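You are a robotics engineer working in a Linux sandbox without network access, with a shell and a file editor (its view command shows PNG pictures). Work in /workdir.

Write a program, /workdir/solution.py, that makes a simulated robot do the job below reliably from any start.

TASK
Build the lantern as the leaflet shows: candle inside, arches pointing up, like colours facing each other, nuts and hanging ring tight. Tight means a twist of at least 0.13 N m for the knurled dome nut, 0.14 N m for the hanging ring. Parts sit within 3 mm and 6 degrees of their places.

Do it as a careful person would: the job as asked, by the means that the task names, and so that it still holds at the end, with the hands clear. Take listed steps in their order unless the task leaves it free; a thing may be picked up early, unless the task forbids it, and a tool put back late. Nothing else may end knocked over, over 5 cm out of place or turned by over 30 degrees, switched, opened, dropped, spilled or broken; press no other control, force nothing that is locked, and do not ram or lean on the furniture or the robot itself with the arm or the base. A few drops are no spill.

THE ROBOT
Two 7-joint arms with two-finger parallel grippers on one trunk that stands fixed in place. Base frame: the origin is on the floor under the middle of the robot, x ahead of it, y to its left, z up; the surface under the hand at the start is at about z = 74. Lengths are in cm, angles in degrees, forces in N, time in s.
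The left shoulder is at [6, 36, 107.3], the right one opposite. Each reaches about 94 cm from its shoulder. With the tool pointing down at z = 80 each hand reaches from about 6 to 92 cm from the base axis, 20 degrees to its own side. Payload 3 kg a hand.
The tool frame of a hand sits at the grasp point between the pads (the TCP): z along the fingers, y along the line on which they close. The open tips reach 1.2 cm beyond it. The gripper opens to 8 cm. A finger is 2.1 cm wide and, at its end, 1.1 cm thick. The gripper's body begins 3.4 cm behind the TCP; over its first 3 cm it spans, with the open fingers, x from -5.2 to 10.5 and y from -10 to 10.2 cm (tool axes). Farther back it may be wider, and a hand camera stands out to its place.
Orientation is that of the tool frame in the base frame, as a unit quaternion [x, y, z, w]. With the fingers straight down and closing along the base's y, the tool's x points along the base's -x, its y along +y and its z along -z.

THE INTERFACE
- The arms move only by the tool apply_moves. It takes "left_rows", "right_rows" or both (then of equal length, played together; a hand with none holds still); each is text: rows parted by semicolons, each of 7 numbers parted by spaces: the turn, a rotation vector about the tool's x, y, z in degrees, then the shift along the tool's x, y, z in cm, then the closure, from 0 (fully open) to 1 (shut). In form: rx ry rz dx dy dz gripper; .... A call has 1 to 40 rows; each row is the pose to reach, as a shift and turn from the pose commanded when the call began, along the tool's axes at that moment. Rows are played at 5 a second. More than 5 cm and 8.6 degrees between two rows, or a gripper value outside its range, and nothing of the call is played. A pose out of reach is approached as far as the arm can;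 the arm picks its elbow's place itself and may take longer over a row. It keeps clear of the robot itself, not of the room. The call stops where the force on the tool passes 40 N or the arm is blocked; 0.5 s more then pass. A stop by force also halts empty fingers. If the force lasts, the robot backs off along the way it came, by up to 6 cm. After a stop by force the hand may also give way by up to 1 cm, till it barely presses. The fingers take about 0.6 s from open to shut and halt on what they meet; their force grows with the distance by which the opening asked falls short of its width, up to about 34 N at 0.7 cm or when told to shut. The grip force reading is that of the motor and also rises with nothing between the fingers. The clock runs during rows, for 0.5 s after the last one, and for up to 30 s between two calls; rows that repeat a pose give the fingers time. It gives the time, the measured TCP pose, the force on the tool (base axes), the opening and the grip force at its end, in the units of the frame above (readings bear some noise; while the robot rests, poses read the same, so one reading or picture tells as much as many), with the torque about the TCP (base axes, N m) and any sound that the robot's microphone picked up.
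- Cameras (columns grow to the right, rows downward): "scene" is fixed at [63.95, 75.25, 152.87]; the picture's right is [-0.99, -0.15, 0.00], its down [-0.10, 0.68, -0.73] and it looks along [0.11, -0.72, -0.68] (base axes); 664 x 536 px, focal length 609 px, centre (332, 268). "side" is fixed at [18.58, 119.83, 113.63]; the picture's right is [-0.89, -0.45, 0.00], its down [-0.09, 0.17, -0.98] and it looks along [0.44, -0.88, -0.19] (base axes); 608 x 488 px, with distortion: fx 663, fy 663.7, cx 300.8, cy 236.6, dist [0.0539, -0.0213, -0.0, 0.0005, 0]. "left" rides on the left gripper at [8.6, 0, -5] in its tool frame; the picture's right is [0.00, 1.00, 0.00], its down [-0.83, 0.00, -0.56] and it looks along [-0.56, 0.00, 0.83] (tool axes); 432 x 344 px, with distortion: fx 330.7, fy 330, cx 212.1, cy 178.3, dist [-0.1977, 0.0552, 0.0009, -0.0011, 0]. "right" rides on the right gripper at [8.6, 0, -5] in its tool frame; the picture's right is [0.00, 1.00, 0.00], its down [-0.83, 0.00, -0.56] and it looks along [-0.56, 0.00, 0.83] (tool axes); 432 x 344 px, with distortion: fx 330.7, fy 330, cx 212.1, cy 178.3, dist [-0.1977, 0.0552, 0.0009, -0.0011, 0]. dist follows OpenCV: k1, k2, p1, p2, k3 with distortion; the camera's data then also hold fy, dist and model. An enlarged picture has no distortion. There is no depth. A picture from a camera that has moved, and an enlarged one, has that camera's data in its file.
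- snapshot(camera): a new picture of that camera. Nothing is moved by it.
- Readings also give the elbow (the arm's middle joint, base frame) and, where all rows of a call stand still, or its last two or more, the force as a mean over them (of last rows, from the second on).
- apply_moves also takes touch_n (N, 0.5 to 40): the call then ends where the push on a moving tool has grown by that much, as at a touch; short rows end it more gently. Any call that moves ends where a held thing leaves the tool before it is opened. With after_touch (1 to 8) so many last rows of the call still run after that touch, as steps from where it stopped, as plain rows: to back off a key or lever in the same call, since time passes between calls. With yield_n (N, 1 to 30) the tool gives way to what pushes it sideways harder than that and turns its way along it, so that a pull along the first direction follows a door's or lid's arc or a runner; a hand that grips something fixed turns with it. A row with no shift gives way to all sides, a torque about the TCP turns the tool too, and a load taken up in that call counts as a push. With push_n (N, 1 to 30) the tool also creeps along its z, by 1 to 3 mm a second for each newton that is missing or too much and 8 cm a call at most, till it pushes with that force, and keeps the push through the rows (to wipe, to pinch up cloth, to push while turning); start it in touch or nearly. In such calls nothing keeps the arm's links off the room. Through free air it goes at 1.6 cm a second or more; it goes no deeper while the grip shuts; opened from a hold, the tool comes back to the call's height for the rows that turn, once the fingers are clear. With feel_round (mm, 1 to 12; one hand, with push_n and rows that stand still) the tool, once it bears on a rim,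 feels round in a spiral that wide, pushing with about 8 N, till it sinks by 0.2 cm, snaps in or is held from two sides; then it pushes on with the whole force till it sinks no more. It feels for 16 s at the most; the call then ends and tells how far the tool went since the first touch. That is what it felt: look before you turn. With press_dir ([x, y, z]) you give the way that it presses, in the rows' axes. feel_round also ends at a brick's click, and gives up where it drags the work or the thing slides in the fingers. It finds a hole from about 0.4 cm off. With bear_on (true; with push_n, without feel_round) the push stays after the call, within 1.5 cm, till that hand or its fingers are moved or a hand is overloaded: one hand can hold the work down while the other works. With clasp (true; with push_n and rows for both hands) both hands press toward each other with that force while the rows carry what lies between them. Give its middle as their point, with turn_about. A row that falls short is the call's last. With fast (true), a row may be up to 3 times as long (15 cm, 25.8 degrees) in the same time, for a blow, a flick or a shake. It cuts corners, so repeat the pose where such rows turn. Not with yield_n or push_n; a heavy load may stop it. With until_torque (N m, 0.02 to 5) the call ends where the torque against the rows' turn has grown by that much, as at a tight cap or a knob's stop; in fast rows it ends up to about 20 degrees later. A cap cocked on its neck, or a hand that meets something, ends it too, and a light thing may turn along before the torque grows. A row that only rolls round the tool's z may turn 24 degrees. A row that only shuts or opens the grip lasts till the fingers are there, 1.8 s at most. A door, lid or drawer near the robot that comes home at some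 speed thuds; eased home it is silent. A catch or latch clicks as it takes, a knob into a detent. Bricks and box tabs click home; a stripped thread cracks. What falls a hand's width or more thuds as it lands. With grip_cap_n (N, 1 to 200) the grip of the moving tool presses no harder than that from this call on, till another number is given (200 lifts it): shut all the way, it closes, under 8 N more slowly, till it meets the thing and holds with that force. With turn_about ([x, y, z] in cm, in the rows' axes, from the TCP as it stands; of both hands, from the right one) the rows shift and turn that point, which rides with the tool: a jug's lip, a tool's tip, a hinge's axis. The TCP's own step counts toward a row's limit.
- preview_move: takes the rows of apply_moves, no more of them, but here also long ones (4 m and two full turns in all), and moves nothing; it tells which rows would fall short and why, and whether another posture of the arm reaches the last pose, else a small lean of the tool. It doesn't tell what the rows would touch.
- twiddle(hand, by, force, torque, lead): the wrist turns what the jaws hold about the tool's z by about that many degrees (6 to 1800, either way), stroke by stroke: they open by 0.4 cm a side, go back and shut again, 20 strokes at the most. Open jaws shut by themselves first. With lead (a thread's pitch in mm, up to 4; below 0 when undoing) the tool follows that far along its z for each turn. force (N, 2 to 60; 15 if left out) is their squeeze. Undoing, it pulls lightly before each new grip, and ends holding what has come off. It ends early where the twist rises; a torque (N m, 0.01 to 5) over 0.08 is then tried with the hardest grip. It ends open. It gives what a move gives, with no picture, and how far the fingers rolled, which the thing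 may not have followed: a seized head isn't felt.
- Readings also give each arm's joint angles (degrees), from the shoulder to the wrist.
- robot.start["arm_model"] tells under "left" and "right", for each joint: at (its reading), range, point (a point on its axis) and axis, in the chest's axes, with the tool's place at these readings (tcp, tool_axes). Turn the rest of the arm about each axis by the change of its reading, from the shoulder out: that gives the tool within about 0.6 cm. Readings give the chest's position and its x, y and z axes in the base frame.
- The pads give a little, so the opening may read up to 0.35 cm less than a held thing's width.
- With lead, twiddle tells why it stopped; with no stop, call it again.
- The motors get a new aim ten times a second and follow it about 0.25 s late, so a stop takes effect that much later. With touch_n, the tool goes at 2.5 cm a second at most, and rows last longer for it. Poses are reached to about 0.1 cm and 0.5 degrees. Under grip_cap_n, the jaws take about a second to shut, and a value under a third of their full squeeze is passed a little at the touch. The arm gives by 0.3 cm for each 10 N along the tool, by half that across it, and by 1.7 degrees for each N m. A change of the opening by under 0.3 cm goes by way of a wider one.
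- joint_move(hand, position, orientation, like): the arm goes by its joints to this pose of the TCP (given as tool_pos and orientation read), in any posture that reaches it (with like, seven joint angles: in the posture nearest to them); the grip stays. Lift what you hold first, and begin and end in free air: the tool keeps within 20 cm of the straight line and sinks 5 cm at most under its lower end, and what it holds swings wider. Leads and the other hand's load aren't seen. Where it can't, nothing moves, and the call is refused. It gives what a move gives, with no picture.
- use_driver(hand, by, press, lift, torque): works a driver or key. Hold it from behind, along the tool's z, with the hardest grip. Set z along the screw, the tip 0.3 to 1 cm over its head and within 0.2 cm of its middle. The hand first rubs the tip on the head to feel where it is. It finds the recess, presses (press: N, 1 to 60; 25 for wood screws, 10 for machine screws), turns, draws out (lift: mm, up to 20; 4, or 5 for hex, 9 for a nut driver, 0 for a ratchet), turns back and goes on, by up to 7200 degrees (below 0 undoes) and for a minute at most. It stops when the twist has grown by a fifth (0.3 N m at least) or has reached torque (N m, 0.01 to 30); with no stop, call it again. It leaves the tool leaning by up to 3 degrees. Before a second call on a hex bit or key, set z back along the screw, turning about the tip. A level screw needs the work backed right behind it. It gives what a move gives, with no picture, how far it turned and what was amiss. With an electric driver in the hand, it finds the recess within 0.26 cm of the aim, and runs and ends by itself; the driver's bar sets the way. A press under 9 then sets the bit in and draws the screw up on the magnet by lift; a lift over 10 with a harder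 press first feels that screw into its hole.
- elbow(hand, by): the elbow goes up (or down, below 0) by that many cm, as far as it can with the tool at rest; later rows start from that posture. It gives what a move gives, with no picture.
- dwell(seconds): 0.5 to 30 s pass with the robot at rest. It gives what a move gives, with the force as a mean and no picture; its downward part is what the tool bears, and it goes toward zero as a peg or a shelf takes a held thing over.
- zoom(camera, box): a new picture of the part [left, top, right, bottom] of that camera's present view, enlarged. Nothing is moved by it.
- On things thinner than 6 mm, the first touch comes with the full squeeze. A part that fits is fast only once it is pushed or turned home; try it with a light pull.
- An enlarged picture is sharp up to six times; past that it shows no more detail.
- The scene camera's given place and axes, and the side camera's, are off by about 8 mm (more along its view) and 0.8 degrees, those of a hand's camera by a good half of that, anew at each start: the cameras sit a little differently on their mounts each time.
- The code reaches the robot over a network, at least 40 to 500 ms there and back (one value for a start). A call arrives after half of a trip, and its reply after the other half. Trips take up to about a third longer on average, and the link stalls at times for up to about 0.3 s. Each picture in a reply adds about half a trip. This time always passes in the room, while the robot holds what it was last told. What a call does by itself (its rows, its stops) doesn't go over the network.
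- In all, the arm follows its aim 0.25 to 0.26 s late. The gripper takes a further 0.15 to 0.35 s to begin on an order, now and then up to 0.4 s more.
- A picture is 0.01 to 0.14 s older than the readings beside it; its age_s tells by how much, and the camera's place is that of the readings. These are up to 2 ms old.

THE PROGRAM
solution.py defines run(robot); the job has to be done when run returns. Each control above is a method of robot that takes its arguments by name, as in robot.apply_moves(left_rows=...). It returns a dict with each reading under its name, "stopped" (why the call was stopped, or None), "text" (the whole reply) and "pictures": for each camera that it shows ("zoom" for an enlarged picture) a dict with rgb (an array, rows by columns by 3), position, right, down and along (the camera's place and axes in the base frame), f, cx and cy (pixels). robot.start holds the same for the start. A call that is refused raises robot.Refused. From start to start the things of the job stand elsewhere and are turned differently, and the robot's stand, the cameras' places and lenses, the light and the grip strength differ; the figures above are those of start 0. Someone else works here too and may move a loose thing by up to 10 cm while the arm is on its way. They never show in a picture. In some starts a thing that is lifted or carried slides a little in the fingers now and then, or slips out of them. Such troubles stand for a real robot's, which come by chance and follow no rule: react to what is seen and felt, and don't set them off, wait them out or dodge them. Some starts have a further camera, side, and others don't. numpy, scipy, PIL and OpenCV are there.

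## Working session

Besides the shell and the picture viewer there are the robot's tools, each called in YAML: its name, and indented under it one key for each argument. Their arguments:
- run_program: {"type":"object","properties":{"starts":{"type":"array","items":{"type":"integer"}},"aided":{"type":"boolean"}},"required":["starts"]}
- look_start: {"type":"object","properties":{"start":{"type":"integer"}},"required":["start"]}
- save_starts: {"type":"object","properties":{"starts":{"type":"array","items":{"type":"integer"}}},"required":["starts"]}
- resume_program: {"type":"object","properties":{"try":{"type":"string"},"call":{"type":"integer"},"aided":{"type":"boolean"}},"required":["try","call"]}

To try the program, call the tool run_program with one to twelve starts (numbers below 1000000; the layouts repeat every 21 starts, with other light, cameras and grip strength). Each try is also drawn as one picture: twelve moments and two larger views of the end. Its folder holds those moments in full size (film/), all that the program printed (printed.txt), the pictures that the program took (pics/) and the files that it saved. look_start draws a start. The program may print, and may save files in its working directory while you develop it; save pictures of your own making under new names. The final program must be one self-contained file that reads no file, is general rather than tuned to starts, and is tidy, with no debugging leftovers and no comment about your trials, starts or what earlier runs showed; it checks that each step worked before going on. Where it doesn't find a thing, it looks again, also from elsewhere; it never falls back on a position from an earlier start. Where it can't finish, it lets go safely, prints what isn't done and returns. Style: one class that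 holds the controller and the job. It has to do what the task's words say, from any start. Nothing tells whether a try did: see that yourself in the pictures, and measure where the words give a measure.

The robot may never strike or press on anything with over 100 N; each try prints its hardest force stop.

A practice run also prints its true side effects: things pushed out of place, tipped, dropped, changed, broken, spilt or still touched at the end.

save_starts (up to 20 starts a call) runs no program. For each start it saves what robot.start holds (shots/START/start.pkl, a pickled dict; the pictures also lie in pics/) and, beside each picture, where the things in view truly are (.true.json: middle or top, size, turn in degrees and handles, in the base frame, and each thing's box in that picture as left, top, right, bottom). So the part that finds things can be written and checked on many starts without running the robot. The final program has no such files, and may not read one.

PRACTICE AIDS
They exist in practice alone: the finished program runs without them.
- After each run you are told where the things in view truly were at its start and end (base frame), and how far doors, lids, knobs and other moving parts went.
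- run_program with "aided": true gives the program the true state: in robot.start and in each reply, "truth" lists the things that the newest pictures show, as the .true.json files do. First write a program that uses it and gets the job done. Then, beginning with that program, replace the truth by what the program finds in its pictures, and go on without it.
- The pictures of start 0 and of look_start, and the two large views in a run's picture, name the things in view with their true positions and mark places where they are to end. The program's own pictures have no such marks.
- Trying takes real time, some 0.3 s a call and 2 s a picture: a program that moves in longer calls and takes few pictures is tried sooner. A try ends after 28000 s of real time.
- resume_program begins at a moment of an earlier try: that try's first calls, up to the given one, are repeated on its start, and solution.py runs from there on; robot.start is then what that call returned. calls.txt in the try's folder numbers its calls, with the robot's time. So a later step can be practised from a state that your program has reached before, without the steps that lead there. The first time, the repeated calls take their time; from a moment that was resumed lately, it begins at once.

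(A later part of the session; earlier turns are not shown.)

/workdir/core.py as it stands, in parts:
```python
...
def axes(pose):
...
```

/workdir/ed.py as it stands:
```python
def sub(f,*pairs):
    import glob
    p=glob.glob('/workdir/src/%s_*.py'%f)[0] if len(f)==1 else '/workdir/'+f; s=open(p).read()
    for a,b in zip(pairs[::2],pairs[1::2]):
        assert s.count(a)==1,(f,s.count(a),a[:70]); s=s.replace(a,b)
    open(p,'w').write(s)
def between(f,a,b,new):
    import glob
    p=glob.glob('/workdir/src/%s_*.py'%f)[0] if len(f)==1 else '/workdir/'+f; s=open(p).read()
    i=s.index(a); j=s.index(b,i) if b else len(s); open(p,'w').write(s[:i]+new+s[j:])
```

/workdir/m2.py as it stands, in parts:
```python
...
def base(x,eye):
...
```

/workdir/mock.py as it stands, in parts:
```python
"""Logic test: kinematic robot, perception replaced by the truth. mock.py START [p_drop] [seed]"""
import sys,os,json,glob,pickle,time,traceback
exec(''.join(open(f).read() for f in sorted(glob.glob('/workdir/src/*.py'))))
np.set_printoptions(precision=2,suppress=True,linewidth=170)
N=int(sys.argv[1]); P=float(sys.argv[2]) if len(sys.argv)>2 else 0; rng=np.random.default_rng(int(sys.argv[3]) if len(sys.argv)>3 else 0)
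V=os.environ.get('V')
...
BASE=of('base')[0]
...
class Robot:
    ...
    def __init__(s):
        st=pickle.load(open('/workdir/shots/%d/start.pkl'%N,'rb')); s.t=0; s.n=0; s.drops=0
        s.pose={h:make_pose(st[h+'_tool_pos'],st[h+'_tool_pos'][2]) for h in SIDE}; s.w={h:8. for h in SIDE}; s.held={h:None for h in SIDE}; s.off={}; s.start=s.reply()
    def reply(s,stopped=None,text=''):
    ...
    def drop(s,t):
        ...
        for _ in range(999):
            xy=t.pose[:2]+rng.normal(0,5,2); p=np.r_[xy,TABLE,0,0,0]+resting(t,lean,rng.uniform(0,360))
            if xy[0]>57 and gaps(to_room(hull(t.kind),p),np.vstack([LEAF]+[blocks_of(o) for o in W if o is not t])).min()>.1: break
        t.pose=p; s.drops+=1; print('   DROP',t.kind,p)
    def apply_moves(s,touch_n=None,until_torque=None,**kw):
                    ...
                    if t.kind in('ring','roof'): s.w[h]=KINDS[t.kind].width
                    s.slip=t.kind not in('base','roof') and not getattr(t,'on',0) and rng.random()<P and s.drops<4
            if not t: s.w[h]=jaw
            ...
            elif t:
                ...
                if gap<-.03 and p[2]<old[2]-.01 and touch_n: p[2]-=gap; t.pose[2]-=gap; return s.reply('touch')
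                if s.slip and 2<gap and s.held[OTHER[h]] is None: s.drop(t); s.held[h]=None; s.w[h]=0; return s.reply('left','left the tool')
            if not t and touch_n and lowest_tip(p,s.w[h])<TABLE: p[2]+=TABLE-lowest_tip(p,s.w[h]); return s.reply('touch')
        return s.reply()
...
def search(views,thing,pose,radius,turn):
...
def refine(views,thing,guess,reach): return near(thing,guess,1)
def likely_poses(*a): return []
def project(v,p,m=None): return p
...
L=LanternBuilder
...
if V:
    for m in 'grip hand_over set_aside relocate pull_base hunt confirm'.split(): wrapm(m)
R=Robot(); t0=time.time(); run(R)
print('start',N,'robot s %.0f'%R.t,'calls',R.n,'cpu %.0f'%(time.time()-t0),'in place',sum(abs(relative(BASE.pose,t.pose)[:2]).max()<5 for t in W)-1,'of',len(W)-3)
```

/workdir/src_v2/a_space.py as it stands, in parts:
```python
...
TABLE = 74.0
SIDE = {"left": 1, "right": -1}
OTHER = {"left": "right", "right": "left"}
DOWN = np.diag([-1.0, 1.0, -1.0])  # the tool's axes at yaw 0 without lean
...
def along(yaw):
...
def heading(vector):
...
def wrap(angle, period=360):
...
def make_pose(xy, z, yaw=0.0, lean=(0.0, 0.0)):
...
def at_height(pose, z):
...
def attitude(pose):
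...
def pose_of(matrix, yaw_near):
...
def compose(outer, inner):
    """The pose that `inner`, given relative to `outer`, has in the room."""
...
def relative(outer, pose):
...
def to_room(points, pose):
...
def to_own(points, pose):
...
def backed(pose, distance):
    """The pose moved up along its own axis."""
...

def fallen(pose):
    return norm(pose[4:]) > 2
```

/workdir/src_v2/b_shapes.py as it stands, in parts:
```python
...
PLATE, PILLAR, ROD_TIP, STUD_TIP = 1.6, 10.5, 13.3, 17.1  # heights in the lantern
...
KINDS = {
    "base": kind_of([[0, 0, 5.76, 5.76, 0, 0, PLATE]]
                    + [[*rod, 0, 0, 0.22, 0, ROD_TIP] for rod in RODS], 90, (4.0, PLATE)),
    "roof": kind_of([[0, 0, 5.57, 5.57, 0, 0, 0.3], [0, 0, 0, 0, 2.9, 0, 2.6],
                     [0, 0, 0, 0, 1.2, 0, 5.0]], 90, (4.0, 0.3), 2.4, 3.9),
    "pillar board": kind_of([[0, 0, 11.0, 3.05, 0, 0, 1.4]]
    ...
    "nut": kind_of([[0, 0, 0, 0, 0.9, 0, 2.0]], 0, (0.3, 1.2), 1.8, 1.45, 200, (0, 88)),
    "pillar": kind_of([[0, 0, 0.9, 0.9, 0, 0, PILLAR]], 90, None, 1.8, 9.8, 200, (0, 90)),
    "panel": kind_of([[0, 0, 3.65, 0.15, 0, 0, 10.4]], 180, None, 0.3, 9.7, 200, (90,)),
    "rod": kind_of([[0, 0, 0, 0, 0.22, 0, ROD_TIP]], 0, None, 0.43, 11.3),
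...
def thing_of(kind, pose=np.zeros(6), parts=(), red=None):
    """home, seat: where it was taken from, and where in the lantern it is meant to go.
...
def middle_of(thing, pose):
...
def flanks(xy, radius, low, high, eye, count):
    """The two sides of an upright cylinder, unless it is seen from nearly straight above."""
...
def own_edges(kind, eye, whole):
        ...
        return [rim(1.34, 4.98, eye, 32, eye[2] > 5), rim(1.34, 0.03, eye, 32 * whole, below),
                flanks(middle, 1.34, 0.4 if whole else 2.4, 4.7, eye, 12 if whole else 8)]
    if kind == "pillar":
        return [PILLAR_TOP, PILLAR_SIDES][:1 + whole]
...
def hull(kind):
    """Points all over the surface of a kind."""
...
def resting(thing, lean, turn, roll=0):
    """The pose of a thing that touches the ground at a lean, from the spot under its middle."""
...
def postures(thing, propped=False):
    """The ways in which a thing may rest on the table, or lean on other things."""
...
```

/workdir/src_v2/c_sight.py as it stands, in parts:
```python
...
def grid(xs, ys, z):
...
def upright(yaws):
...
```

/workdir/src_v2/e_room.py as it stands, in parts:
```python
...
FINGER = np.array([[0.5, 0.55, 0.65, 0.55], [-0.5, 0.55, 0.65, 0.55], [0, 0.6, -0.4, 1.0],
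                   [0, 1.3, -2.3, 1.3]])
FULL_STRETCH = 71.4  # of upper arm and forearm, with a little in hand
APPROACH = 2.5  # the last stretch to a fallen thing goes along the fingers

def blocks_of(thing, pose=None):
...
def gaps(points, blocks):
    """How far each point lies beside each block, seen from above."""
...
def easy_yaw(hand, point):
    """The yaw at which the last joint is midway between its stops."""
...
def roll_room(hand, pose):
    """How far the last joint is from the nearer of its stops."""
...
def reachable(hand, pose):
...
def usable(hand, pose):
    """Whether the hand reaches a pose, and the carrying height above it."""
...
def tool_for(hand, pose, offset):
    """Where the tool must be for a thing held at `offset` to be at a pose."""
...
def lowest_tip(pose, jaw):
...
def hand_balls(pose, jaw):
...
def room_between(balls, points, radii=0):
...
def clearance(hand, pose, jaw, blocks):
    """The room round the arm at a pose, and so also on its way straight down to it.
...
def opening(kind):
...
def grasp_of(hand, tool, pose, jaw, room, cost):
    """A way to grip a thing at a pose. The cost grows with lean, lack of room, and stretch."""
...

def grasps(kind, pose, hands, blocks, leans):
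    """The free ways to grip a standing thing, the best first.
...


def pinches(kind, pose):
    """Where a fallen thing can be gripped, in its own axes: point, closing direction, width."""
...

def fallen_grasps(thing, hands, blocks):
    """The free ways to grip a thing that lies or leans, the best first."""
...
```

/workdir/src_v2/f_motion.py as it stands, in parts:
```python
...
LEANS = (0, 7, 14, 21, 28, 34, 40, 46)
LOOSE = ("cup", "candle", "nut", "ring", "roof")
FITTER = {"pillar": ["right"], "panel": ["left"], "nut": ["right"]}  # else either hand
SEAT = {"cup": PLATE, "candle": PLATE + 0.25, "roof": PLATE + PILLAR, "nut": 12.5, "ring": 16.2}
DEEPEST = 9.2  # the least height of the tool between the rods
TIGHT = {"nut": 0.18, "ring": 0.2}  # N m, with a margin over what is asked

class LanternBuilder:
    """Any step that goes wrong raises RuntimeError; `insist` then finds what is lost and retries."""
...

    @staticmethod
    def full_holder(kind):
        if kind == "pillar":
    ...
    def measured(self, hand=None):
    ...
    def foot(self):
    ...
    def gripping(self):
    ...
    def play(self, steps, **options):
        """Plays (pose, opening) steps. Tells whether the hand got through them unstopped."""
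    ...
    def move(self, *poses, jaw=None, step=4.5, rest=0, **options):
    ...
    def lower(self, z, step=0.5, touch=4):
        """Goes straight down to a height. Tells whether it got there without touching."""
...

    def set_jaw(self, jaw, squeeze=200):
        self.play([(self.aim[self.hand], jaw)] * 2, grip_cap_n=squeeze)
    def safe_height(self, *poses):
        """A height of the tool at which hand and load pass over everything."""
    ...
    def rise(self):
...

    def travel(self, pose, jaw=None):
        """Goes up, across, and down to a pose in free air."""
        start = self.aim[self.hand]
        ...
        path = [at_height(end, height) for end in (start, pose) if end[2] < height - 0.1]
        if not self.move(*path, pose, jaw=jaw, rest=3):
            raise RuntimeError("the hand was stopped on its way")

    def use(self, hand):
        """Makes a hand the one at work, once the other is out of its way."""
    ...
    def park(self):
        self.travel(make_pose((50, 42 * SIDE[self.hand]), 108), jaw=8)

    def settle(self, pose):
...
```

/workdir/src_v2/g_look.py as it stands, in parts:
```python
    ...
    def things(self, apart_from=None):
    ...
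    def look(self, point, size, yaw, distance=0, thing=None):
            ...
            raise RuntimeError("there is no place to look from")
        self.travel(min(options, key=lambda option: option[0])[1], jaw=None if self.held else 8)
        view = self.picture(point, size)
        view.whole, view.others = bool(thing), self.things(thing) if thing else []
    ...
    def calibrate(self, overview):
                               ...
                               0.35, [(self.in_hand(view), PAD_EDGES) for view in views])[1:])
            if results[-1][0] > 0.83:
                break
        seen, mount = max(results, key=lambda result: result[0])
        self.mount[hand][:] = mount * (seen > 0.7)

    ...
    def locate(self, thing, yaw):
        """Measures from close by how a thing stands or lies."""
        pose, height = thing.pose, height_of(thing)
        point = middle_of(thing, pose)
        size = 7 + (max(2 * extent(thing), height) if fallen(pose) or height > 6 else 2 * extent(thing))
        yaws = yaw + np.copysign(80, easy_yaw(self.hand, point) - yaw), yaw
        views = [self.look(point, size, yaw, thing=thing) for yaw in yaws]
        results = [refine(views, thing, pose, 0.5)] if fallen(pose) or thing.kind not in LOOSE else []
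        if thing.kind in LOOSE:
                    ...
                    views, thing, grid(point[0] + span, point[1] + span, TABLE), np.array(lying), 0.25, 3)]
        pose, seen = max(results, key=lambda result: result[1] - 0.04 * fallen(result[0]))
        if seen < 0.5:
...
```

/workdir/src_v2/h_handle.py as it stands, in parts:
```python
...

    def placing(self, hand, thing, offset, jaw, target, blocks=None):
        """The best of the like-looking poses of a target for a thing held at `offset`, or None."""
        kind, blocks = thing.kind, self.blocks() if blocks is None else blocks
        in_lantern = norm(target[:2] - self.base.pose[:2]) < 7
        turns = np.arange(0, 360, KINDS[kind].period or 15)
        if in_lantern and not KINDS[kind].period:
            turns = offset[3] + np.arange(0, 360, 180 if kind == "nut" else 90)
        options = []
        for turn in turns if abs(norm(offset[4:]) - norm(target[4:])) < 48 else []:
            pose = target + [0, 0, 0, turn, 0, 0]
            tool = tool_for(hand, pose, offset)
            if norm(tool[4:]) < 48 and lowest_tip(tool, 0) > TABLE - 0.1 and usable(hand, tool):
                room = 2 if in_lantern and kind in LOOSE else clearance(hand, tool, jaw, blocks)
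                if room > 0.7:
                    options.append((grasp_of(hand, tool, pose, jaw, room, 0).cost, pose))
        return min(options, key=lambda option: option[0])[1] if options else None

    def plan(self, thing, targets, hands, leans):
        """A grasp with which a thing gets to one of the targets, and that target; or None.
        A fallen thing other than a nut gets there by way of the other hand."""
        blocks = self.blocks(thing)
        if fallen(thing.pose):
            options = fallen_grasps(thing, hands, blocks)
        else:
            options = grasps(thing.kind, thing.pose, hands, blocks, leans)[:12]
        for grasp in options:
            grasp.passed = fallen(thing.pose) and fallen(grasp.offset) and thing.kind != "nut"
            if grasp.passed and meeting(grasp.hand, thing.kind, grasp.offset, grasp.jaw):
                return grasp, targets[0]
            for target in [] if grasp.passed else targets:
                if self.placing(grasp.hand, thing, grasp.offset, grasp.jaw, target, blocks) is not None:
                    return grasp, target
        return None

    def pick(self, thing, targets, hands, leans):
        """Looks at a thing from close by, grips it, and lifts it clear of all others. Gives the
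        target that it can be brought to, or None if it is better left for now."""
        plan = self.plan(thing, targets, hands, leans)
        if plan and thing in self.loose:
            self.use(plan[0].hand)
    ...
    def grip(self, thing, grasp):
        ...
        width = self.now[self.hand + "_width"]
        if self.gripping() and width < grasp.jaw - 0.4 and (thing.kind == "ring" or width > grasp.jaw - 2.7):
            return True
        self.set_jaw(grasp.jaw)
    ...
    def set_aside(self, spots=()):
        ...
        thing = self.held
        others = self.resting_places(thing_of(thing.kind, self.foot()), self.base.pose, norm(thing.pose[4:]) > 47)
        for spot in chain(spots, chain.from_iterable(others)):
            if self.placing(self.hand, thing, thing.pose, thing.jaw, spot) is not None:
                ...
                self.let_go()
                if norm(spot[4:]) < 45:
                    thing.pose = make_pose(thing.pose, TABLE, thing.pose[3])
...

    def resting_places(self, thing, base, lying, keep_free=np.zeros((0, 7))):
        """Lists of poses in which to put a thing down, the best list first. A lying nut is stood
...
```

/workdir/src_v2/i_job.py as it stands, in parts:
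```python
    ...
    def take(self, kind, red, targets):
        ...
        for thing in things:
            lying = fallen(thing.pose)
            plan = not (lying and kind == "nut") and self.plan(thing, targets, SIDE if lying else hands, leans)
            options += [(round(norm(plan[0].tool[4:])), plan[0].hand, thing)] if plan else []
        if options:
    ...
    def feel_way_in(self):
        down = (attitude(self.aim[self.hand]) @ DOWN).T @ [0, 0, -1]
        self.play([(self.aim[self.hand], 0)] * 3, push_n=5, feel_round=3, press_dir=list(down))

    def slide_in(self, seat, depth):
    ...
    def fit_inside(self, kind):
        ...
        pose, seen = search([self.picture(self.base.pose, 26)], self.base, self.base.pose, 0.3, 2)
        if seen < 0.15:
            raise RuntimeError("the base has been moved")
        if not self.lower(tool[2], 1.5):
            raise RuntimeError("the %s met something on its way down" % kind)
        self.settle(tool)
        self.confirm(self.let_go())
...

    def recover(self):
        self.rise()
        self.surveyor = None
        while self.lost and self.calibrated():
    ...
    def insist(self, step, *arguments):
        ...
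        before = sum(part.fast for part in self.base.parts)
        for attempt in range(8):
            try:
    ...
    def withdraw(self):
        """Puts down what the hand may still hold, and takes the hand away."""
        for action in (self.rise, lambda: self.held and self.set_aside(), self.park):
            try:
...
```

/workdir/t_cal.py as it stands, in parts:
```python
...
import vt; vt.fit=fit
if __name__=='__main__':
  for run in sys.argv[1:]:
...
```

```bash
cd /workdir; python3 - <<'E'
from ed import *
# ---- shapes
sub('b','90, None, 1.8, 9.8, 200','90, None, 1.8, 9.0, 200','180, None, 0.3, 9.7, 200','180, None, 0.3, 9.0, 200',
'''                flanks(middle, 1.34, 0.4 if whole else 2.4, 4.7, eye, 12 if whole else 8)]
''','''                flanks(middle, 1.34, 0.4 if whole else 2.4, 4.7, eye, 12 if whole else 8),
                flanks(middle, 0.07, 5.1, 5.6, eye, 5 * whole)]
''')
sub('a','''def fallen(pose):
    return norm(pose[4:]) > 2
''','''def fallen(pose):
    return norm(pose[4:]) > 2


def lying(pose):
    return norm(pose[4:]) > 25
''')
# ---- room
between('e','def grasps(kind','def pinches(','''def surroundings(blocks, pose, floor):
    """The blocks near a pose. The finger tips may touch those that are no higher than a floor."""
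    blocks = blocks[gaps(pose[None], blocks)[0] < 40]
    return blocks - np.outer(blocks[:, 6] < floor + 0.3, [0, 0, 0, 0, 0, 0, 0.6])


def grip_heights(kind):
    """A deep grip holds best; a tall thing can also be taken nearer its top."""
    return [KINDS[kind].grip + higher for higher in (0, 0.8)[:1 + (kind in FLAT)]]


def grasps(kind, pose, hands, blocks, leans):
    """The free ways to grip a standing thing, the best first.
    An upright hand takes the ring flat; a leaning one takes it as it can."""
    blocks, options = surroundings(blocks, pose, pose[2]), []
    for hand, lean, grip in product(hands, leans, grip_heights(kind)):
        pitch = {"pillar": 90, "panel": 180, "roof": 45, "ring": 10 if lean else 180}.get(kind, 15)
        middle, (c, s) = easy_yaw(hand, pose), along(lean)
        for turn, sign in product(range(0, 360, pitch), (1, -1) if lean else (1,)):
            yaw = middle + wrap(pose[3] + turn - middle)
            askew = abs(wrap(turn, 180)) * (kind == "ring")
            height = max(grip - 0.3 * (askew > 25), 0.22 + 1.2 * c + 1.05 * s)
            tool = make_pose(pose, pose[2] + height, yaw, sign * lean * along(yaw))
            room = clearance(hand, tool, opening(kind), blocks) if usable(hand, tool) else 0
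            if room > 0.8:
                cost = min(askew, 115 - askew) / 20 + 2 * (grip - KINDS[kind].grip)
                options.append(grasp_of(hand, tool, pose, opening(kind), room, cost))
    return sorted(options, key=lambda grasp: grasp.cost)


''')
between('e','def fallen_grasps(',None,'''def approach_room(hand, tool, jaw, body, blocks):
    """The room round a hand that comes at a fallen thing, whose surface is `body`."""
    if not usable(hand, tool) or room_between(hand_balls(tool, jaw)[2 * len(FINGER):], body) < 0.5:
        return 0
    return min(clearance(hand, backed(tool, out), jaw, blocks) for out in (0, APPROACH))


def fallen_grasps(thing, hands, blocks):
    """The free ways to grip a thing that lies or leans, the best first."""
    body = to_room(hull(thing.kind), thing.pose)
    floor = floor_under(body)
    blocks, options = surroundings(blocks, thing.pose, floor), []
    ends = [np.zeros(6)] + [make_pose((0, 0), PILLAR, 0, (180, 0))] * (thing.kind == "pillar")
    for pose in [compose(thing.pose, end) for end in ends] if thing.kind != "roof" else []:
        for (point, way, width), sign, turn, hand in product(
                pinches(thing.kind, pose), (1, -1), range(0, 360, 15), hands):
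            own, jaw = np.eye(4), min(8, width + 1.6)
            first = np.eye(3)[0 if way[2] else 2]
            back = along(turn) @ [first, np.cross(way, first)]
            if attitude(pose)[2] @ back < 0.6:
                continue
            own[:3] = np.c_[np.cross(sign * way, back), sign * way, back, point]
            tool = tool_for(hand, pose, pose_of(inv(own), 0))
            tool[2] += max(0, floor + 0.05 - lowest_tip(tool, jaw))
            aside, _, depth = abs(to_own(to_room(point, pose), tool))
            room = approach_room(hand, tool, jaw, body, blocks) if aside < 0.8 and depth < 1.22 else 0
            if room > 0.4:
                options.append(grasp_of(hand, tool, pose, jaw, room, 2 * (width < 1)))
    return sorted(options, key=lambda grasp: grasp.cost)


def floor_under(body):
    return body[:, 2].min() if body[:, 2].min() > TABLE + 0.2 else TABLE


def rough_holds(thing, hands, blocks):
    """Ways to take a fallen thing along anyhow, the best first: with the shut fingers pressed on
    a flat one, or with the fingers round another from any side."""
    body, flat = to_room(hull(thing.kind), thing.pose), thing.kind in FLAT
    floor = floor_under(body)
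    blocks, options = surroundings(blocks, thing.pose, floor), []
    middle = middle_of(thing, thing.pose)
    points = to_room(np.array([[x, 0, z] for z in (1.5, 5.2, 8.9)
                               for x in (0, 2.3, -2.3)[:1 + 2 * (thing.kind == "panel")]]), thing.pose)
    for point, hand, turn, lean in product(points if flat else [middle], hands,
                                           range(-135, 136, 15), (0, 14, -14, 28, -28, 42, -42)):
        yaw = easy_yaw(hand, point) + turn
        tool = make_pose(point, point[2], yaw, lean * along(yaw))
        if flat:
            jaw = 0
            tool[:3] += [0, 0, KINDS[thing.kind].width / 2] + attitude(tool) @ [0.9 * np.sign(lean), 0, 1.2]
        else:
            across = to_own(body, tool)[:, 1]
            jaw = min(8, np.ptp(across) + 1.3)
            tool[:3] += attitude(tool)[:, 1] * (across.min() + across.max()) / 2
            tool[2] += max(0, floor + 0.05 - lowest_tip(tool, jaw))
        room = approach_room(hand, tool, jaw, body, blocks)
        if room > 0.4:
            options.append(grasp_of(hand, tool, thing.pose, jaw, room, norm(point - middle) / 4))
    return sorted(options, key=lambda grasp: grasp.cost)


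def meeting(giver, kind, offset, jaw):
    """The poses of both hands at which the other one takes a held thing by its top, or None."""
    taker, side, options = OTHER[giver], SIDE[giver], []
    for lean, yaw, grip in product((90, 60, 30), (-90, 0, 90), grip_heights(kind)):
        given = make_pose((58, 10 * side), TABLE + 30, yaw * side, (0, -lean * side))
        pose = compose(given, offset)
        aslant = max(0, -side * pose[5]) + abs(pose[4])
        for turn in range(0, 360, KINDS[kind].period or 15) if aslant < 35 else []:
            held = make_pose((0, 0), -grip, turn)
            taken = tool_for(taker, pose, held)
            others = hand_balls(taken, opening(kind) + 1)
            room = room_between(hand_balls(given, jaw), others[:, :3], others[:, 3])
            if room > 0.2 and reachable(taker, taken):
                cost = norm(taken[4:]) + lean / 2 + aslant - 20 * min(room, 2) + 10 * grip
                options.append((cost - roll_room(taker, taken) / 10, given, held))
    return min(options, key=lambda option: option[0])[1:] if options else None


def rights(kind, grasp):
    """Whether a fallen thing in this grip can be set upright. A nut is too small to be passed on:
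    the hand has to lean with it, which it can do less far towards its camera."""
    if kind == "nut":
        return -46 < grasp.offset[4] < 64 and abs(grasp.offset[5]) < 10
    return bool(meeting(grasp.hand, kind, grasp.offset, grasp.jaw))
''')
sub('e','APPROACH = 2.5','FLAT = ("pillar", "panel")\nAPPROACH = 2.5')
# ---- motion
sub('f','''    def travel(self, pose, jaw=None):
        """Goes up, across, and down to a pose in free air."""''','''    def travel(self, pose, jaw=None, roughly=False):
        """Goes up, across, and down to a pose in free air; if roughly, as near as the arm gets."""''',
'''        if not self.move(*path, pose, jaw=jaw, rest=3):
''','''        if not self.move(*path, pose, jaw=jaw, rest=3) and (self.now["stopped"] or not roughly):
''',
'''        self.travel(make_pose((50, 42 * SIDE[self.hand]), 108), jaw=8)
''','''        """Takes the hand aside, and unwinds the arm there if its shoulder has wound itself up."""
        hand = self.hand
        self.travel(make_pose((50, 42 * SIDE[hand]), 108), None if self.held else 8, roughly=True)
        if self.wound_up():
            self.now.update(self.robot.joint_move(
                hand=hand, position=self.now[hand + "_tool_pos"], orientation=self.now[hand + "_orientation"],
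                like=self.robot.start[hand + "_joint angles"]))
            self.aim[hand] = self.measured()

    def wound_up(self):
        return abs(self.now[self.hand + "_joint angles"][0]) > 100
''')
sub('g','''        self.travel(min(options, key=lambda option: option[0])[1], jaw=None if self.held else 8)
''','''        self.travel(min(options, key=lambda option: option[0])[1], None if self.held else 8, roughly=True)
''','''            if results[-1][0] > 0.83:''','''            if results[-1][0] > 0.85:''','mount * (seen > 0.7)','mount * (seen > 0.73)')
between('g','        results = [refine(views, thing, pose, 0.5)] if fallen','        pose, seen = max(results, key=lambda result: result[1] - 0.04','''        results = [refine(views, thing, pose, 0.5)] if fallen(pose) or thing.kind in FLAT else []
        if thing.kind not in FLAT:
            turn = 90 if thing.kind == "ring" else 10 * bool(KINDS[thing.kind].period)
            results.append(search(views, thing, make_pose(point, floor, pose[3]), 1.5, turn))
        if thing.kind != "roof":
            span, tipped = np.arange(-2, 2.1, 0.25), np.array(list(filter(fallen, postures(thing))))
            results += [refine(views, thing, guess, 0.3) for guess in likely_poses(
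                views, thing, grid(point[0] + span, point[1] + span, floor), tipped, 0.25, 4)]
''')
sub('g','''        point = middle_of(thing, pose)
        size = 7''','''        point, floor = middle_of(thing, pose), floor_under(to_room(hull(thing.kind), pose))
        size = 7''')
# ---- handling
between('h','    def placing(','    def pick(','''    def placing(self, hand, thing, offset, jaw, target, blocks=None):
        """The best of the like-looking poses of a target for a thing held at `offset`, or None."""
        kind, blocks = thing.kind, self.blocks() if blocks is None else blocks
        in_lantern = norm(target[:2] - self.base.pose[:2]) < 7
        turns = np.arange(0, 360, KINDS[kind].period or 15)
        if lying(target):
            turns = [0]
        elif fallen(target):  # both fingers at the same height
            turns = heading(target[4:]) - heading(attitude(offset)[1]) - target[3] + np.array([90, 270])
        elif in_lantern and not KINDS[kind].period:
            turns = offset[3] + np.arange(0, 360, 180 if kind == "nut" else 90)
        options = []
        for turn in turns if abs(norm(offset[4:]) - norm(target[4:])) < 54 else []:
            pose = target + [0, 0, 0, turn, 0, 0]
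            tool = tool_for(hand, pose, offset)
            if norm(tool[4:]) < 54 and lowest_tip(tool, 0) > TABLE - 0.1 and usable(hand, tool):
                room = 2 if in_lantern and kind not in FLAT else clearance(hand, tool, jaw, blocks)
                if room > (0.4 if fallen(target) else 0.7):
                    options.append((grasp_of(hand, tool, pose, jaw, room, 0).cost, pose))
        return min(options, key=lambda option: option[0])[1] if options else None

    def plan(self, thing, targets, hands, leans):
        """A grasp with which a thing gets to one of the targets, and that target; or None.
        A fallen thing other than a nut is set upright by way of the other hand."""
        blocks, kind = self.blocks(thing), thing.kind
        if not fallen(thing.pose):
            options = grasps(kind, thing.pose, hands, blocks, leans)[:12]
        elif not lying(targets[0]):
            options = (grasp for grasp in fallen_grasps(thing, hands, blocks) if rights(kind, grasp))
        else:
            options = fallen_grasps(thing, hands, blocks) + ([] if kind in FLAT else rough_holds(thing, hands, blocks))
        for grasp in options:
            grasp.passed = fallen(thing.pose) and kind != "nut" and not lying(targets[0])
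            for target in targets:
                if grasp.passed or self.placing(grasp.hand, thing, grasp.offset, grasp.jaw, target, blocks) is not None:
                    return grasp, target
        return None

''')
sub('h','''        if self.gripping() and width < grasp.jaw - 0.4 and (thing.kind == "ring" or width > grasp.jaw - 2.7):
''','''        least = 0.1 if thing.kind == "ring" or fallen(thing.pose) else max(0.1, grasp.jaw - 2.7)
        if least < width < grasp.jaw - 0.4:
''',
'''        others = self.resting_places(thing_of(thing.kind, self.foot()), self.base.pose, norm(thing.pose[4:]) > 47)
''','''        pose = thing.home if lying(thing.pose) and lying(thing.home) else make_pose(self.foot(), TABLE)
        others = self.resting_places(thing_of(thing.kind, pose), self.base.pose)
''','if norm(spot[4:]) < 45:','if not lying(spot):')
between('h','    def resting_places(','    @staticmethod\n    def within_reach','''    def open_ground(self, thing, turns):
        """Poses like that of a fallen thing, but turned and in the open; the best first."""
        middle, blocks = middle_of(thing, thing.pose), self.blocks(thing)
        own = relative(make_pose(middle, to_room(hull(thing.kind), thing.pose)[:, 2].min()), thing.pose)
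        places = grid(np.arange(60, 81, 2.0), np.arange(-50, 51, 2.0), TABLE)
        room = gaps(places, blocks).min(1)
        cost = norm(places - middle, axis=1) / 3 - np.minimum(room, 12) + np.maximum(places[:, 0] - 68, 0) / 2
        for place, turn in product(places[cost.argsort()][room[cost.argsort()] > 4], turns):
            yield compose(make_pose(place, TABLE, turn), own)

    def grips_at(self, thing, pose):
        """The ways to grip a fallen thing once it lies at about that pose."""
        return fallen_grasps(thing_of(thing.kind, pose), SIDE, self.blocks(thing) + [0, 0, 0, 0, 0, 0.7, 0])

    def resting_places(self, thing, base, keep_free=np.zeros((0, 7))):
        """Lists of poses in which to put a thing down, the best list first: upright; for a nut
        on its rim, from where it rights itself; for a fallen thing lying so that it can be righted."""
        spots = list(islice(self.spots(thing, base, keep_free), 60))
        yield spots
        if thing.kind == "nut":
            yield [np.r_[spot[:3], 0, 0, 0] + resting(thing, 20, turn)
                   for spot in spots[::3] for turn in range(0, 360, 30)]
        if lying(thing.pose):
            poses = self.open_ground(thing, np.array([0, 50, -50, 120, -120]) - heading(thing.pose[4:]))
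            poses = (pose for pose in islice(poses, 0, 240, 3)
                     if any(rights(thing.kind, grasp) for grasp in self.grips_at(thing, pose)))
            for _ in range(4):
                yield list(islice(poses, 4))

    def relocate(self, thing, base, keep_free=np.zeros((0, 7))):
        """Moves a loose thing to where it is handy, or else a step towards that."""
        grippable = thing.kind not in FLAT or not fallen(thing.pose) or self.movable(thing)
        for targets in self.resting_places(thing, base, keep_free) if grippable else []:
            if targets and self.plan(thing, targets, SIDE, LEANS):
                spot = self.pick(thing, targets, SIDE, LEANS)
                if spot is not None:
                    self.set_aside([spot] + targets)
                return
        if not (thing.kind in FLAT and fallen(thing.pose) and self.slide(thing)):
            raise RuntimeError("the %s cannot be brought within easy reach" % thing.kind)

    def slides(self, thing):
        """Free ways to slide a flat thing into the open: the hold on it, and where it gets to."""
        blocks, holds = self.blocks(thing), rough_holds(thing, SIDE, self.blocks(thing))
        body = to_room(hull(thing.kind), thing.pose)[::5]
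        least = min(0.4, gaps(body, blocks).min() - 0.1)
        for goal in self.open_ground(thing, [0]) if holds else []:
            way = (goal - thing.pose) * [1, 1, 0, 0, 0, 0]
            shifts = np.linspace(0, way, int(norm(way) / 1.5) + 2)[1:]
            if norm(way) > 1.5 and all(gaps(body + shift[:3], blocks).min() > least for shift in shifts):
                for hold in holds[::max(1, len(holds) // 60)]:
                    if usable(hold.hand, hold.tool + way) and all(
                            clearance(hold.hand, hold.tool + shift, 0, blocks) > 0.4 for shift in shifts):
                        yield hold, way, goal
                        break

    def slide(self, thing):
        """Presses on a flat thing that cannot be gripped, and slides it to where it can."""
        best = None
        for hold, way, goal in islice(self.slides(thing), 40):
            options = self.grips_at(thing, goal)
            worth = bool(options) + any(rights(thing.kind, grasp) for grasp in options)
            if best is None or worth > best[0]:
                best = worth, hold, way, goal
            if worth == 2:
                break
        if best is None:
            return False
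        _, hold, way, goal = best
        self.use(hold.hand)
        self.travel(at_height(hold.tool, self.safe_height(hold.tool)), jaw=0)
        if self.lower(hold.tool[2] + 1.2, 2) and not self.lower(hold.tool[2] - 0.8, 0.1, 2):
            self.move(self.aim[self.hand] + way, step=0.6, push_n=4, press_dir=self.downward())
            thing.pose = goal
        self.rise()
        self.locate(thing, hold.tool[3])
        return True

    def movable(self, thing, base=None):
        """Whether there is any grip on a thing, now or with the bare base at a pose."""
        blocks = self.blocks(thing) if base is None else self.blocks_later(thing, base, False)
        if fallen(thing.pose):
            return bool(fallen_grasps(thing, SIDE, blocks)
                        or thing.kind not in FLAT and rough_holds(thing, SIDE, blocks))
        return any(grasps(thing.kind, thing.pose, SIDE, blocks, [lean]) for lean in LEANS)

''')
sub('f','''    def set_jaw(''','''    def downward(self):
        """The way down, in the tool's axes."""
        return list((attitude(self.aim[self.hand]) @ DOWN).T @ [0, 0, -1])

    def set_jaw(''','LOOSE = ("cup", "candle", "nut", "ring", "roof")\n','','TIGHT = {"nut": 0.18, "ring": 0.2}','TIGHT = {"nut": 0.2, "ring": 0.21}')
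sub('i','''        down = (attitude(self.aim[self.hand]) @ DOWN).T @ [0, 0, -1]
        self.play([(self.aim[self.hand], 0)] * 3, push_n=5, feel_round=3, press_dir=list(down))
''','''        self.play([(self.aim[self.hand], 0)] * 3, push_n=5, feel_round=3, press_dir=self.downward())
''','''            lying = fallen(thing.pose)
            plan = not (lying and kind == "nut") and self.plan(thing, targets, SIDE if lying else hands, leans)
''','''            down = fallen(thing.pose)
            plan = not (down and kind == "nut") and self.plan(thing, targets, SIDE if down else hands, leans)
''','''        if not self.lower(tool[2], 1.5):
            raise RuntimeError("the %s met something on its way down" % kind)
''','''        tool[2] = TABLE + DEEPEST
        if not self.lower(tool[2], 1.5):
            raise RuntimeError("the %s met something on its way down" % kind)
''','if seen < 0.15:','if seen < 0.35:',
'''    def recover(self):
        self.rise()
''','''    def come_free(self):
        """Opens fingers that may be shut on something fixed, and takes the hand up."""
        if not self.held and self.jaw[self.hand] == 0:
            self.set_jaw(min(8, self.now[self.hand + "_width"] + 1.2))
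        self.rise()

    def recover(self):
        self.come_free()
        if self.wound_up():
            self.park()
''','for action in (self.rise, lambda','for action in (self.come_free, lambda','for attempt in range(8):','for attempt in range(10):')
E
grep -n "LOOSE" src/*.py; python3 - <<'E'
from ed import *
sub('mock.py','np.random.default_rng(int(sys.argv[3]) if len(sys.argv)>3 else 0)','np.random.default_rng([N,int(sys.argv[3]) if len(sys.argv)>3 else 0])',
"            if not t and touch_n and lowest_tip","""            if not t and jaw==0 and (touch_n or 'push_n' in kw):
                for o in W:
                    if o.kind in FLAT and fallen(o.pose):
                        B=to_room(np.array([[x,0,z] for z in np.arange(.5,10.2,.5) for x in (np.arange(-3,3.1,.5) if o.kind=='panel' else [0])]),o.pose); top=B[:,2].max()+KINDS[o.kind].width/2
                        if norm(B[:,:2]-old[:2],axis=1).min()<2 and lowest_tip(p,0)<top+.02:
                            if touch_n: p[2]+=top-lowest_tip(p,0); return s.reply('touch')
                            o.pose[:2]+=p[:2]-old[:2]
            if not t and touch_n and lowest_tip""",
"if s.slip and 2<gap and s.held[OTHER[h]] is None: s.drop(t)","s.path+=norm(p[:3]-old[:3])\n                if s.slip and 2<gap and s.path>s.when and s.held[OTHER[h]] is None: s.drop(t)",
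"s.slip=t.kind not in('base','roof') and not getattr(t,'on',0) and rng.random()<P and s.drops<4","s.slip=t.kind not in('base','roof') and not getattr(t,'on',0) and (rng.random()<P and s.drops<4 or s.force and not s.drops); s.path=0; s.when=rng.uniform(3,32)",
"s.drops=0\n","s.drops=0; s.force=False\n",
"xy=t.pose[:2]+rng.normal(0,5,2)","xy=t.pose[:2]+rng.normal(0,4.5,2)",
"s.drops+=1; print('   DROP',t.kind,p)","s.drops+=1; s.last=(t.kind,p.copy(),gaps(middle_of(t,p)[None],blocks_of(BASE)[:1]).min()); print('   DROP',t.kind,p)",
"R=Robot(); t0=time.time()","""if os.environ.get('FORK'):
    _ins=L.insist; STEP=[0]; ONLY=os.environ.get('ONLY')
    def insist(self,step,*a):
        global rng
        STEP[0]+=1
        for k in range(int(os.environ['FORK'])):
            if STEP[0]==1 or (ONLY and ONLY!='%d.%d'%(STEP[0],k)) or (os.environ.get('STEPS') and str(STEP[0]) not in os.environ['STEPS'].split(',')): continue
            sys.stdout.flush()
            if os.fork(): os.wait(); continue
            import io
            rng=np.random.default_rng([N,STEP[0],k]); R.force=True; t=R.t; c=time.time(); so=sys.stdout
            if not ONLY: sys.stdout=io.StringIO()
            try: ok=_ins(self,step,*a)
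            except Exception: ok=False; print(traceback.format_exc()[-400:])
            txt='' if ONLY else sys.stdout.getvalue(); sys.stdout=so
            if R.drops: print('RES',N,'%d.%d'%(STEP[0],k),'ok' if ok else 'FAIL',*R.last[:2],'gap %.1f'%R.last[2],'drops',R.drops,'t %.0f cpu %.0f'%(R.t-t,time.time()-c),'REACH' if 'REACH' in txt else '','' if ok else txt.strip().split('\\n')[-1],flush=True)
            os._exit(0)
        if ONLY and STEP[0]>=int(ONLY.split('.')[0]): sys.exit()
        return _ins(self,step,*a)
    L.insist=insist
R=Robot(); t0=time.time()""",
"'grip hand_over set_aside relocate pull_base hunt confirm'","'grip hand_over set_aside relocate pull_base hunt confirm slide'",
"def likely_poses(*a): return []","def likely_poses(*a): return []")
E
export OMP_NUM_THREADS=1 OPENBLAS_NUM_THREADS=1; (FORK=1 timeout 500 python3 mock.py 0 > m_a.txt 2>&1 &  FORK=1 timeout 500 python3 mock.py 20 > m_b.txt 2>&1; wait); cat m_a.txt m_b.txt | cut -c1-220
```

```text
/workdir/mock.py:156: DeprecationWarning: This process (pid=7150) is multi-threaded, use of fork() may lead to deadlocks in the child.
  if os.fork(): os.wait(); continue
RES 0 2.0 ok cup [ 61.83  13.86  75.82 207.7  -38.58  73.49] gap 3.7 drops 1 t 166 cpu 32  
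RES 0 3.0 ok candle [ 76.46  16.98  75.34 416.97  75.46 -49.05] gap 8.2 drops 1 t 180 cpu 13  
RES 0 4.0 ok nut [ 73.55 -23.63  74.86 367.66  11.73 -87.21] gap 22.0 drops 1 t 425 cpu 73  
RES 0 5.0 ok pillar [ 63.11 -21.98  74.9  241.42 -79.03  43.05] gap 7.6 drops 1 t 164 cpu 5  
RES 0 6.0 ok pillar [ 83.7  -25.84  74.9  170.12  15.45  88.66] gap 21.6 drops 1 t 273 cpu 14  
RES 0 7.0 ok pillar [ 70.92  -8.39  74.9  387.42  41.45 -79.89] gap 4.2 drops 1 t 241 cpu 7  
RES 0 8.0 FAIL pillar [ 74.59  -9.14  74.9  149.27  45.99  77.36] gap 1.7 drops 1 t 41 cpu 27  Trouble: the pillar cannot be brought within easy reach.
RES 0 9.0 ok panel [ 67.43  18.93  74.16 243.91 -80.83  39.58] gap 22.4 drops 1 t 163 cpu 7  
RES 0 10.0 ok panel [ 86.19  39.24  74.16 341.93 -27.92 -85.56] gap 54.0 drops 1 t 152 cpu 4  
RES 0 11.0 ok panel [ 91.42  19.15  74.16 444.43  89.57  -8.74] gap 32.8 drops 1 t 150 cpu 4  
RES 0 12.0 ok panel [ 70.18  17.54  74.16 245.47 -81.88  37.36] gap 22.5 drops 1 t 120 cpu 1  
RES 0 14.0 ok nut [ 65.66  14.53  74.86 353.12 -10.54 -87.37] gap 19.7 drops 1 t 211 cpu 1  
RES 0 15.0 ok nut [ 72.22 -38.38  74.86 359.13  -1.34 -87.99] gap 20.7 drops 1 t 199 cpu 1  
RES 0 16.0 ok nut [ 66.03 -39.11  74.86 417.61  74.31 -47.14] gap 19.0 drops 1 t 200 cpu 1  
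RES 0 17.0 ok nut [ 71.5  -34.59  74.86 361.38   2.11 -87.97] gap 17.2 drops 1 t 298 cpu 13  
RES 0 18.0 ok ring [ 57.16  21.46  75.31 236.17 -86.39  57.9 ] gap 24.7 drops 1 t 212 cpu 1  
The lantern is built.
start 0 robot s 1767 calls 651 cpu 296 in place 16 of 16
/workdir/mock.py:156: DeprecationWarning: This process (pid=7149) is multi-threaded, use of fork() may lead to deadlocks in the child.
  if os.fork(): os.wait(); continue
RES 20 2.0 ok nut [ 66.29  -5.32  74.86 327.   -47.93 -73.8 ] gap 2.8 drops 1 t 180 cpu 19  
RES 20 3.0 ok candle [ 75.44   3.94  75.34 347.62 -19.3  -87.91] gap 3.5 drops 1 t 183 cpu 9  
RES 20 4.0 FAIL ring [ 82.61  17.05  75.31 164.5   27.79 100.22] gap 13.9 drops 1 t 93 cpu 24  Trouble: there is no room to put the ring down.
RES 20 5.0 FAIL pillar [ 79.78  -8.72  74.9  272.14 -89.94  -3.37] gap 14.3 drops 1 t 99 cpu 13  Trouble: there is no room to put the pillar down.
RES 20 6.0 FAIL pillar [ 88.44  -7.57  74.9  140.11  57.72  69.06] gap 15.2 drops 1 t 62 cpu 28  Trouble: the pillar cannot be brought within easy reach.
RES 20 7.0 FAIL pillar [ 77.22 -27.2   74.9  340.29 -30.35 -84.73] gap 17.1 drops 1 t 61 cpu 56  Trouble: the pillar cannot be brought within easy reach.
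RES 20 8.0 FAIL pillar [ 80.29 -16.51  74.9  146.7   49.41  75.22] gap 15.2 drops 1 t 62 cpu 27  Trouble: the pillar cannot be brought within easy reach.
RES 20 9.0 ok panel [ 66.41  10.61  74.16 329.91 -45.12 -77.87] gap 9.6 drops 1 t 180 cpu 16  
RES 20 10.0 ok panel [ 69.63  40.51  74.16 352.04 -12.46 -89.13] gap 39.5 drops 1 t 123 cpu 2  
RES 20 11.0 ok panel [ 53.27  13.14  74.16 252.9  -86.02  26.46] gap 6.5 drops 1 t 119 cpu 1  
RES 20 12.0 ok panel [ 77.34  20.61  74.16 437.47  87.86 -19.53] gap 16.9 drops 1 t 118 cpu 1  
RES 20 14.0 ok nut [ 69.2  -18.9   74.86 272.49 -87.92  -3.83] gap 11.5 drops 1 t 198 cpu 1  
RES 20 15.0 ok nut [ 58.95  -6.14  74.86 284.78 -85.09 -22.46] gap 1.5 drops 1 t 197 cpu 1  
RES 20 16.0 ok nut [ 74.    -7.73  74.86 209.4  -43.2   76.66] gap 4.2 drops 1 t 197 cpu 1  
RES 20 17.0 ok nut [ 71.85 -18.68  74.86 424.12  79.17 -38.41] gap 10.9 drops 1 t 294 cpu 13  
RES 20 18.0 FAIL ring [ 77.91   0.72  75.31 405.9   74.68 -72.38] gap 2.9 drops 1 t 55 cpu 60  Trouble: the ring cannot be brought within easy reach.
The lantern is built.
start 20 robot s 1543 calls 567 cpu 300 in place 16 of 16
```

```bash
cd /workdir; python3 - <<'E'
from ed import *
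sub('mock.py',"            os._exit(0)\n","""            if not ok: pickle.dump(({k:v for k,v in self.__dict__.items() if k not in ('robot','now')},txt),open('v/f_%d_%d.%d.pkl'%(N,STEP[0],k),'wb'))
            os._exit(0)
""","import sys,os,json","import warnings; warnings.simplefilter('ignore')\nimport sys,os,json")
E
cat > top.py <<'E'
from vt import *
def bload(f):
    st,txt=pickle.load(open(f,'rb')); b=LanternBuilder.__new__(LanternBuilder); b.__dict__.update(st); return b,txt
def top(b,title=''):
    S=5; xs,ys=np.meshgrid(np.arange(105,50,-1/S),np.arange(55,-50,-1/S),indexing='ij'); P=np.c_[xs.ravel(),ys.ravel(),0*xs.ravel()]
    im=np.zeros((*xs.shape,3),np.uint8)+40; im[xs<54]=0
    for t in [None]+b.things():
        B=b.leaflet if t is None else blocks_of(t); H=np.zeros(len(P))
        for r in B: H=np.maximum(H,(gaps(P,r[None])[:,0]<0)*(r[6]-TABLE))
        H=H.reshape(xs.shape); col=(0,0,1) if t is not None and fallen(t.pose) else (1,1,1)
        im[H>0]=(np.clip(110+10*H[H>0],0,255)[:,None]*col if col!=(0,0,1) else (0,0,255))
    for h in SIDE: im[abs(np.hypot(xs-6,ys-36*SIDE[h])-78.4)<.1]=(0,200,0)
    cv2.putText(im,title,(5,268),0,.5,(0,255,255)); return im
if __name__=='__main__':
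    ims=[top(bload(f)[0],f) for f in sys.argv[1:]]; ims+=[0*ims[0]]*(-len(ims)%3)
    cv2.imwrite('v/top.png',np.vstack([np.hstack(ims[k:k+3]) for k in range(0,len(ims),3)]))
E
export OMP_NUM_THREADS=1 OPENBLAS_NUM_THREADS=1; (STEPS=8 FORK=1 timeout 500 python3 mock.py 0 > m_a.txt 2>&1 &  STEPS=4,5,6,7,8,18 FORK=1 timeout 500 python3 mock.py 20 > m_b.txt 2>&1; wait); python3 top.py v/f_*.pkl
```

```text
(no output)
```

View /workdir/v/top.png

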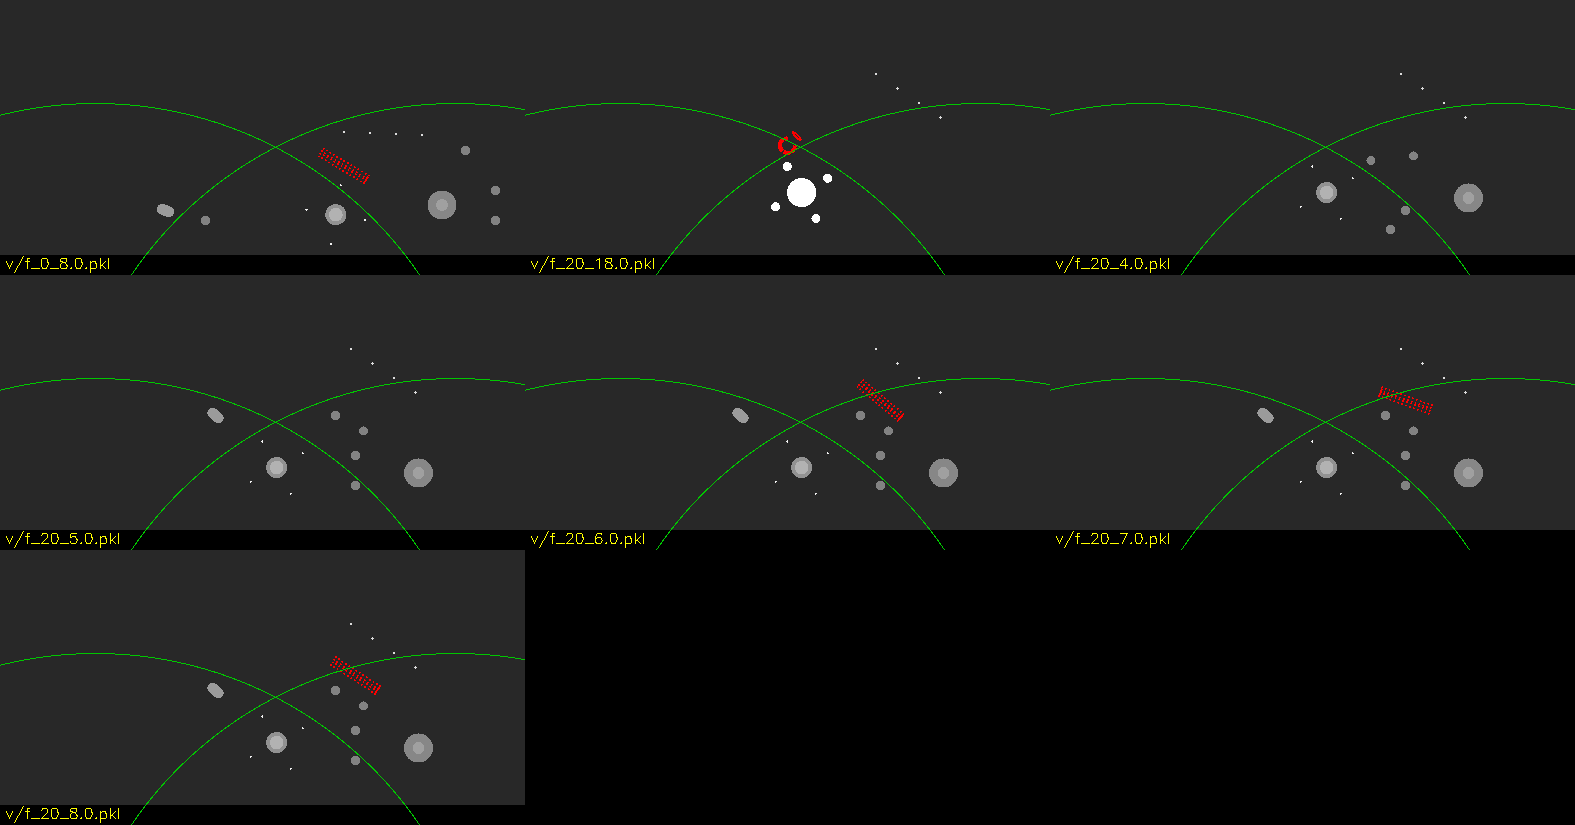

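```bash
cd /workdir; sed -i 's/\[:,0\]<0)/[:,0]<=0)/' top.py; cat > d.py <<'E'
from top import *
b,txt=bload('v/f_20_4.0.pkl'); print(txt); t=b.held; print(b.hand,t.pose,t.home,t.jaw)
for th in [t]:
    m=thing_of('ring',make_pose((58,0),TABLE)); sp=list(islice(b.spots(m,b.base.pose),60)); print(np.array(sp)[:,[0,1,3]][::5])
    print([b.placing(b.hand,t,t.pose,t.jaw,s) is not None for s in sp])
E
python3 d.py
```

```text
   DROP ring [ 82.61  17.05  75.31 164.5   27.79 100.22]
Trouble: the ring slipped out of the fingers.
Trouble: there is no room to put the ring down.
Trouble: there is no room to put the ring down.
Trouble: there is no room to put the ring down.
Trouble: there is no room to put the ring down.
Trouble: there is no room to put the ring down.
Trouble: there is no room to put the ring down.
Trouble: there is no room to put the ring down.
Trouble: there is no room to put the ring down.
Trouble: there is no room to put the ring down.

right [  0.    0.   -3.5 180.    0.    0. ] [ 82.61  17.05  75.31 164.5   27.79 100.22] 4.8
[[ 73.    16.    98.45]
 [ 75.    16.    32.61]
 [ 75.    18.     5.24]
 [ 77.    16.    -2.68]
 [ 77.    18.     0.27]
 [ 79.    16.   112.59]
 [ 77.    20.    32.77]
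 [ 79.    18.    25.75]
 [ 79.    20.    58.47]
 [ 79.    20.   148.47]
 [ 79.    22.    90.83]
 [ 77.    24.    36.75]]
[False, False, False, False, False, False, False, False, False, False, False, False, False, False, False, False, False, False, False, False, False, False, False, False, False, False, False, False, False, False, False, False, False, False, False, False, False, False, False, False, False, False, False, False, False, False, False, False, False, False, False, False, False, False, False, False, False, False, False, False]
```

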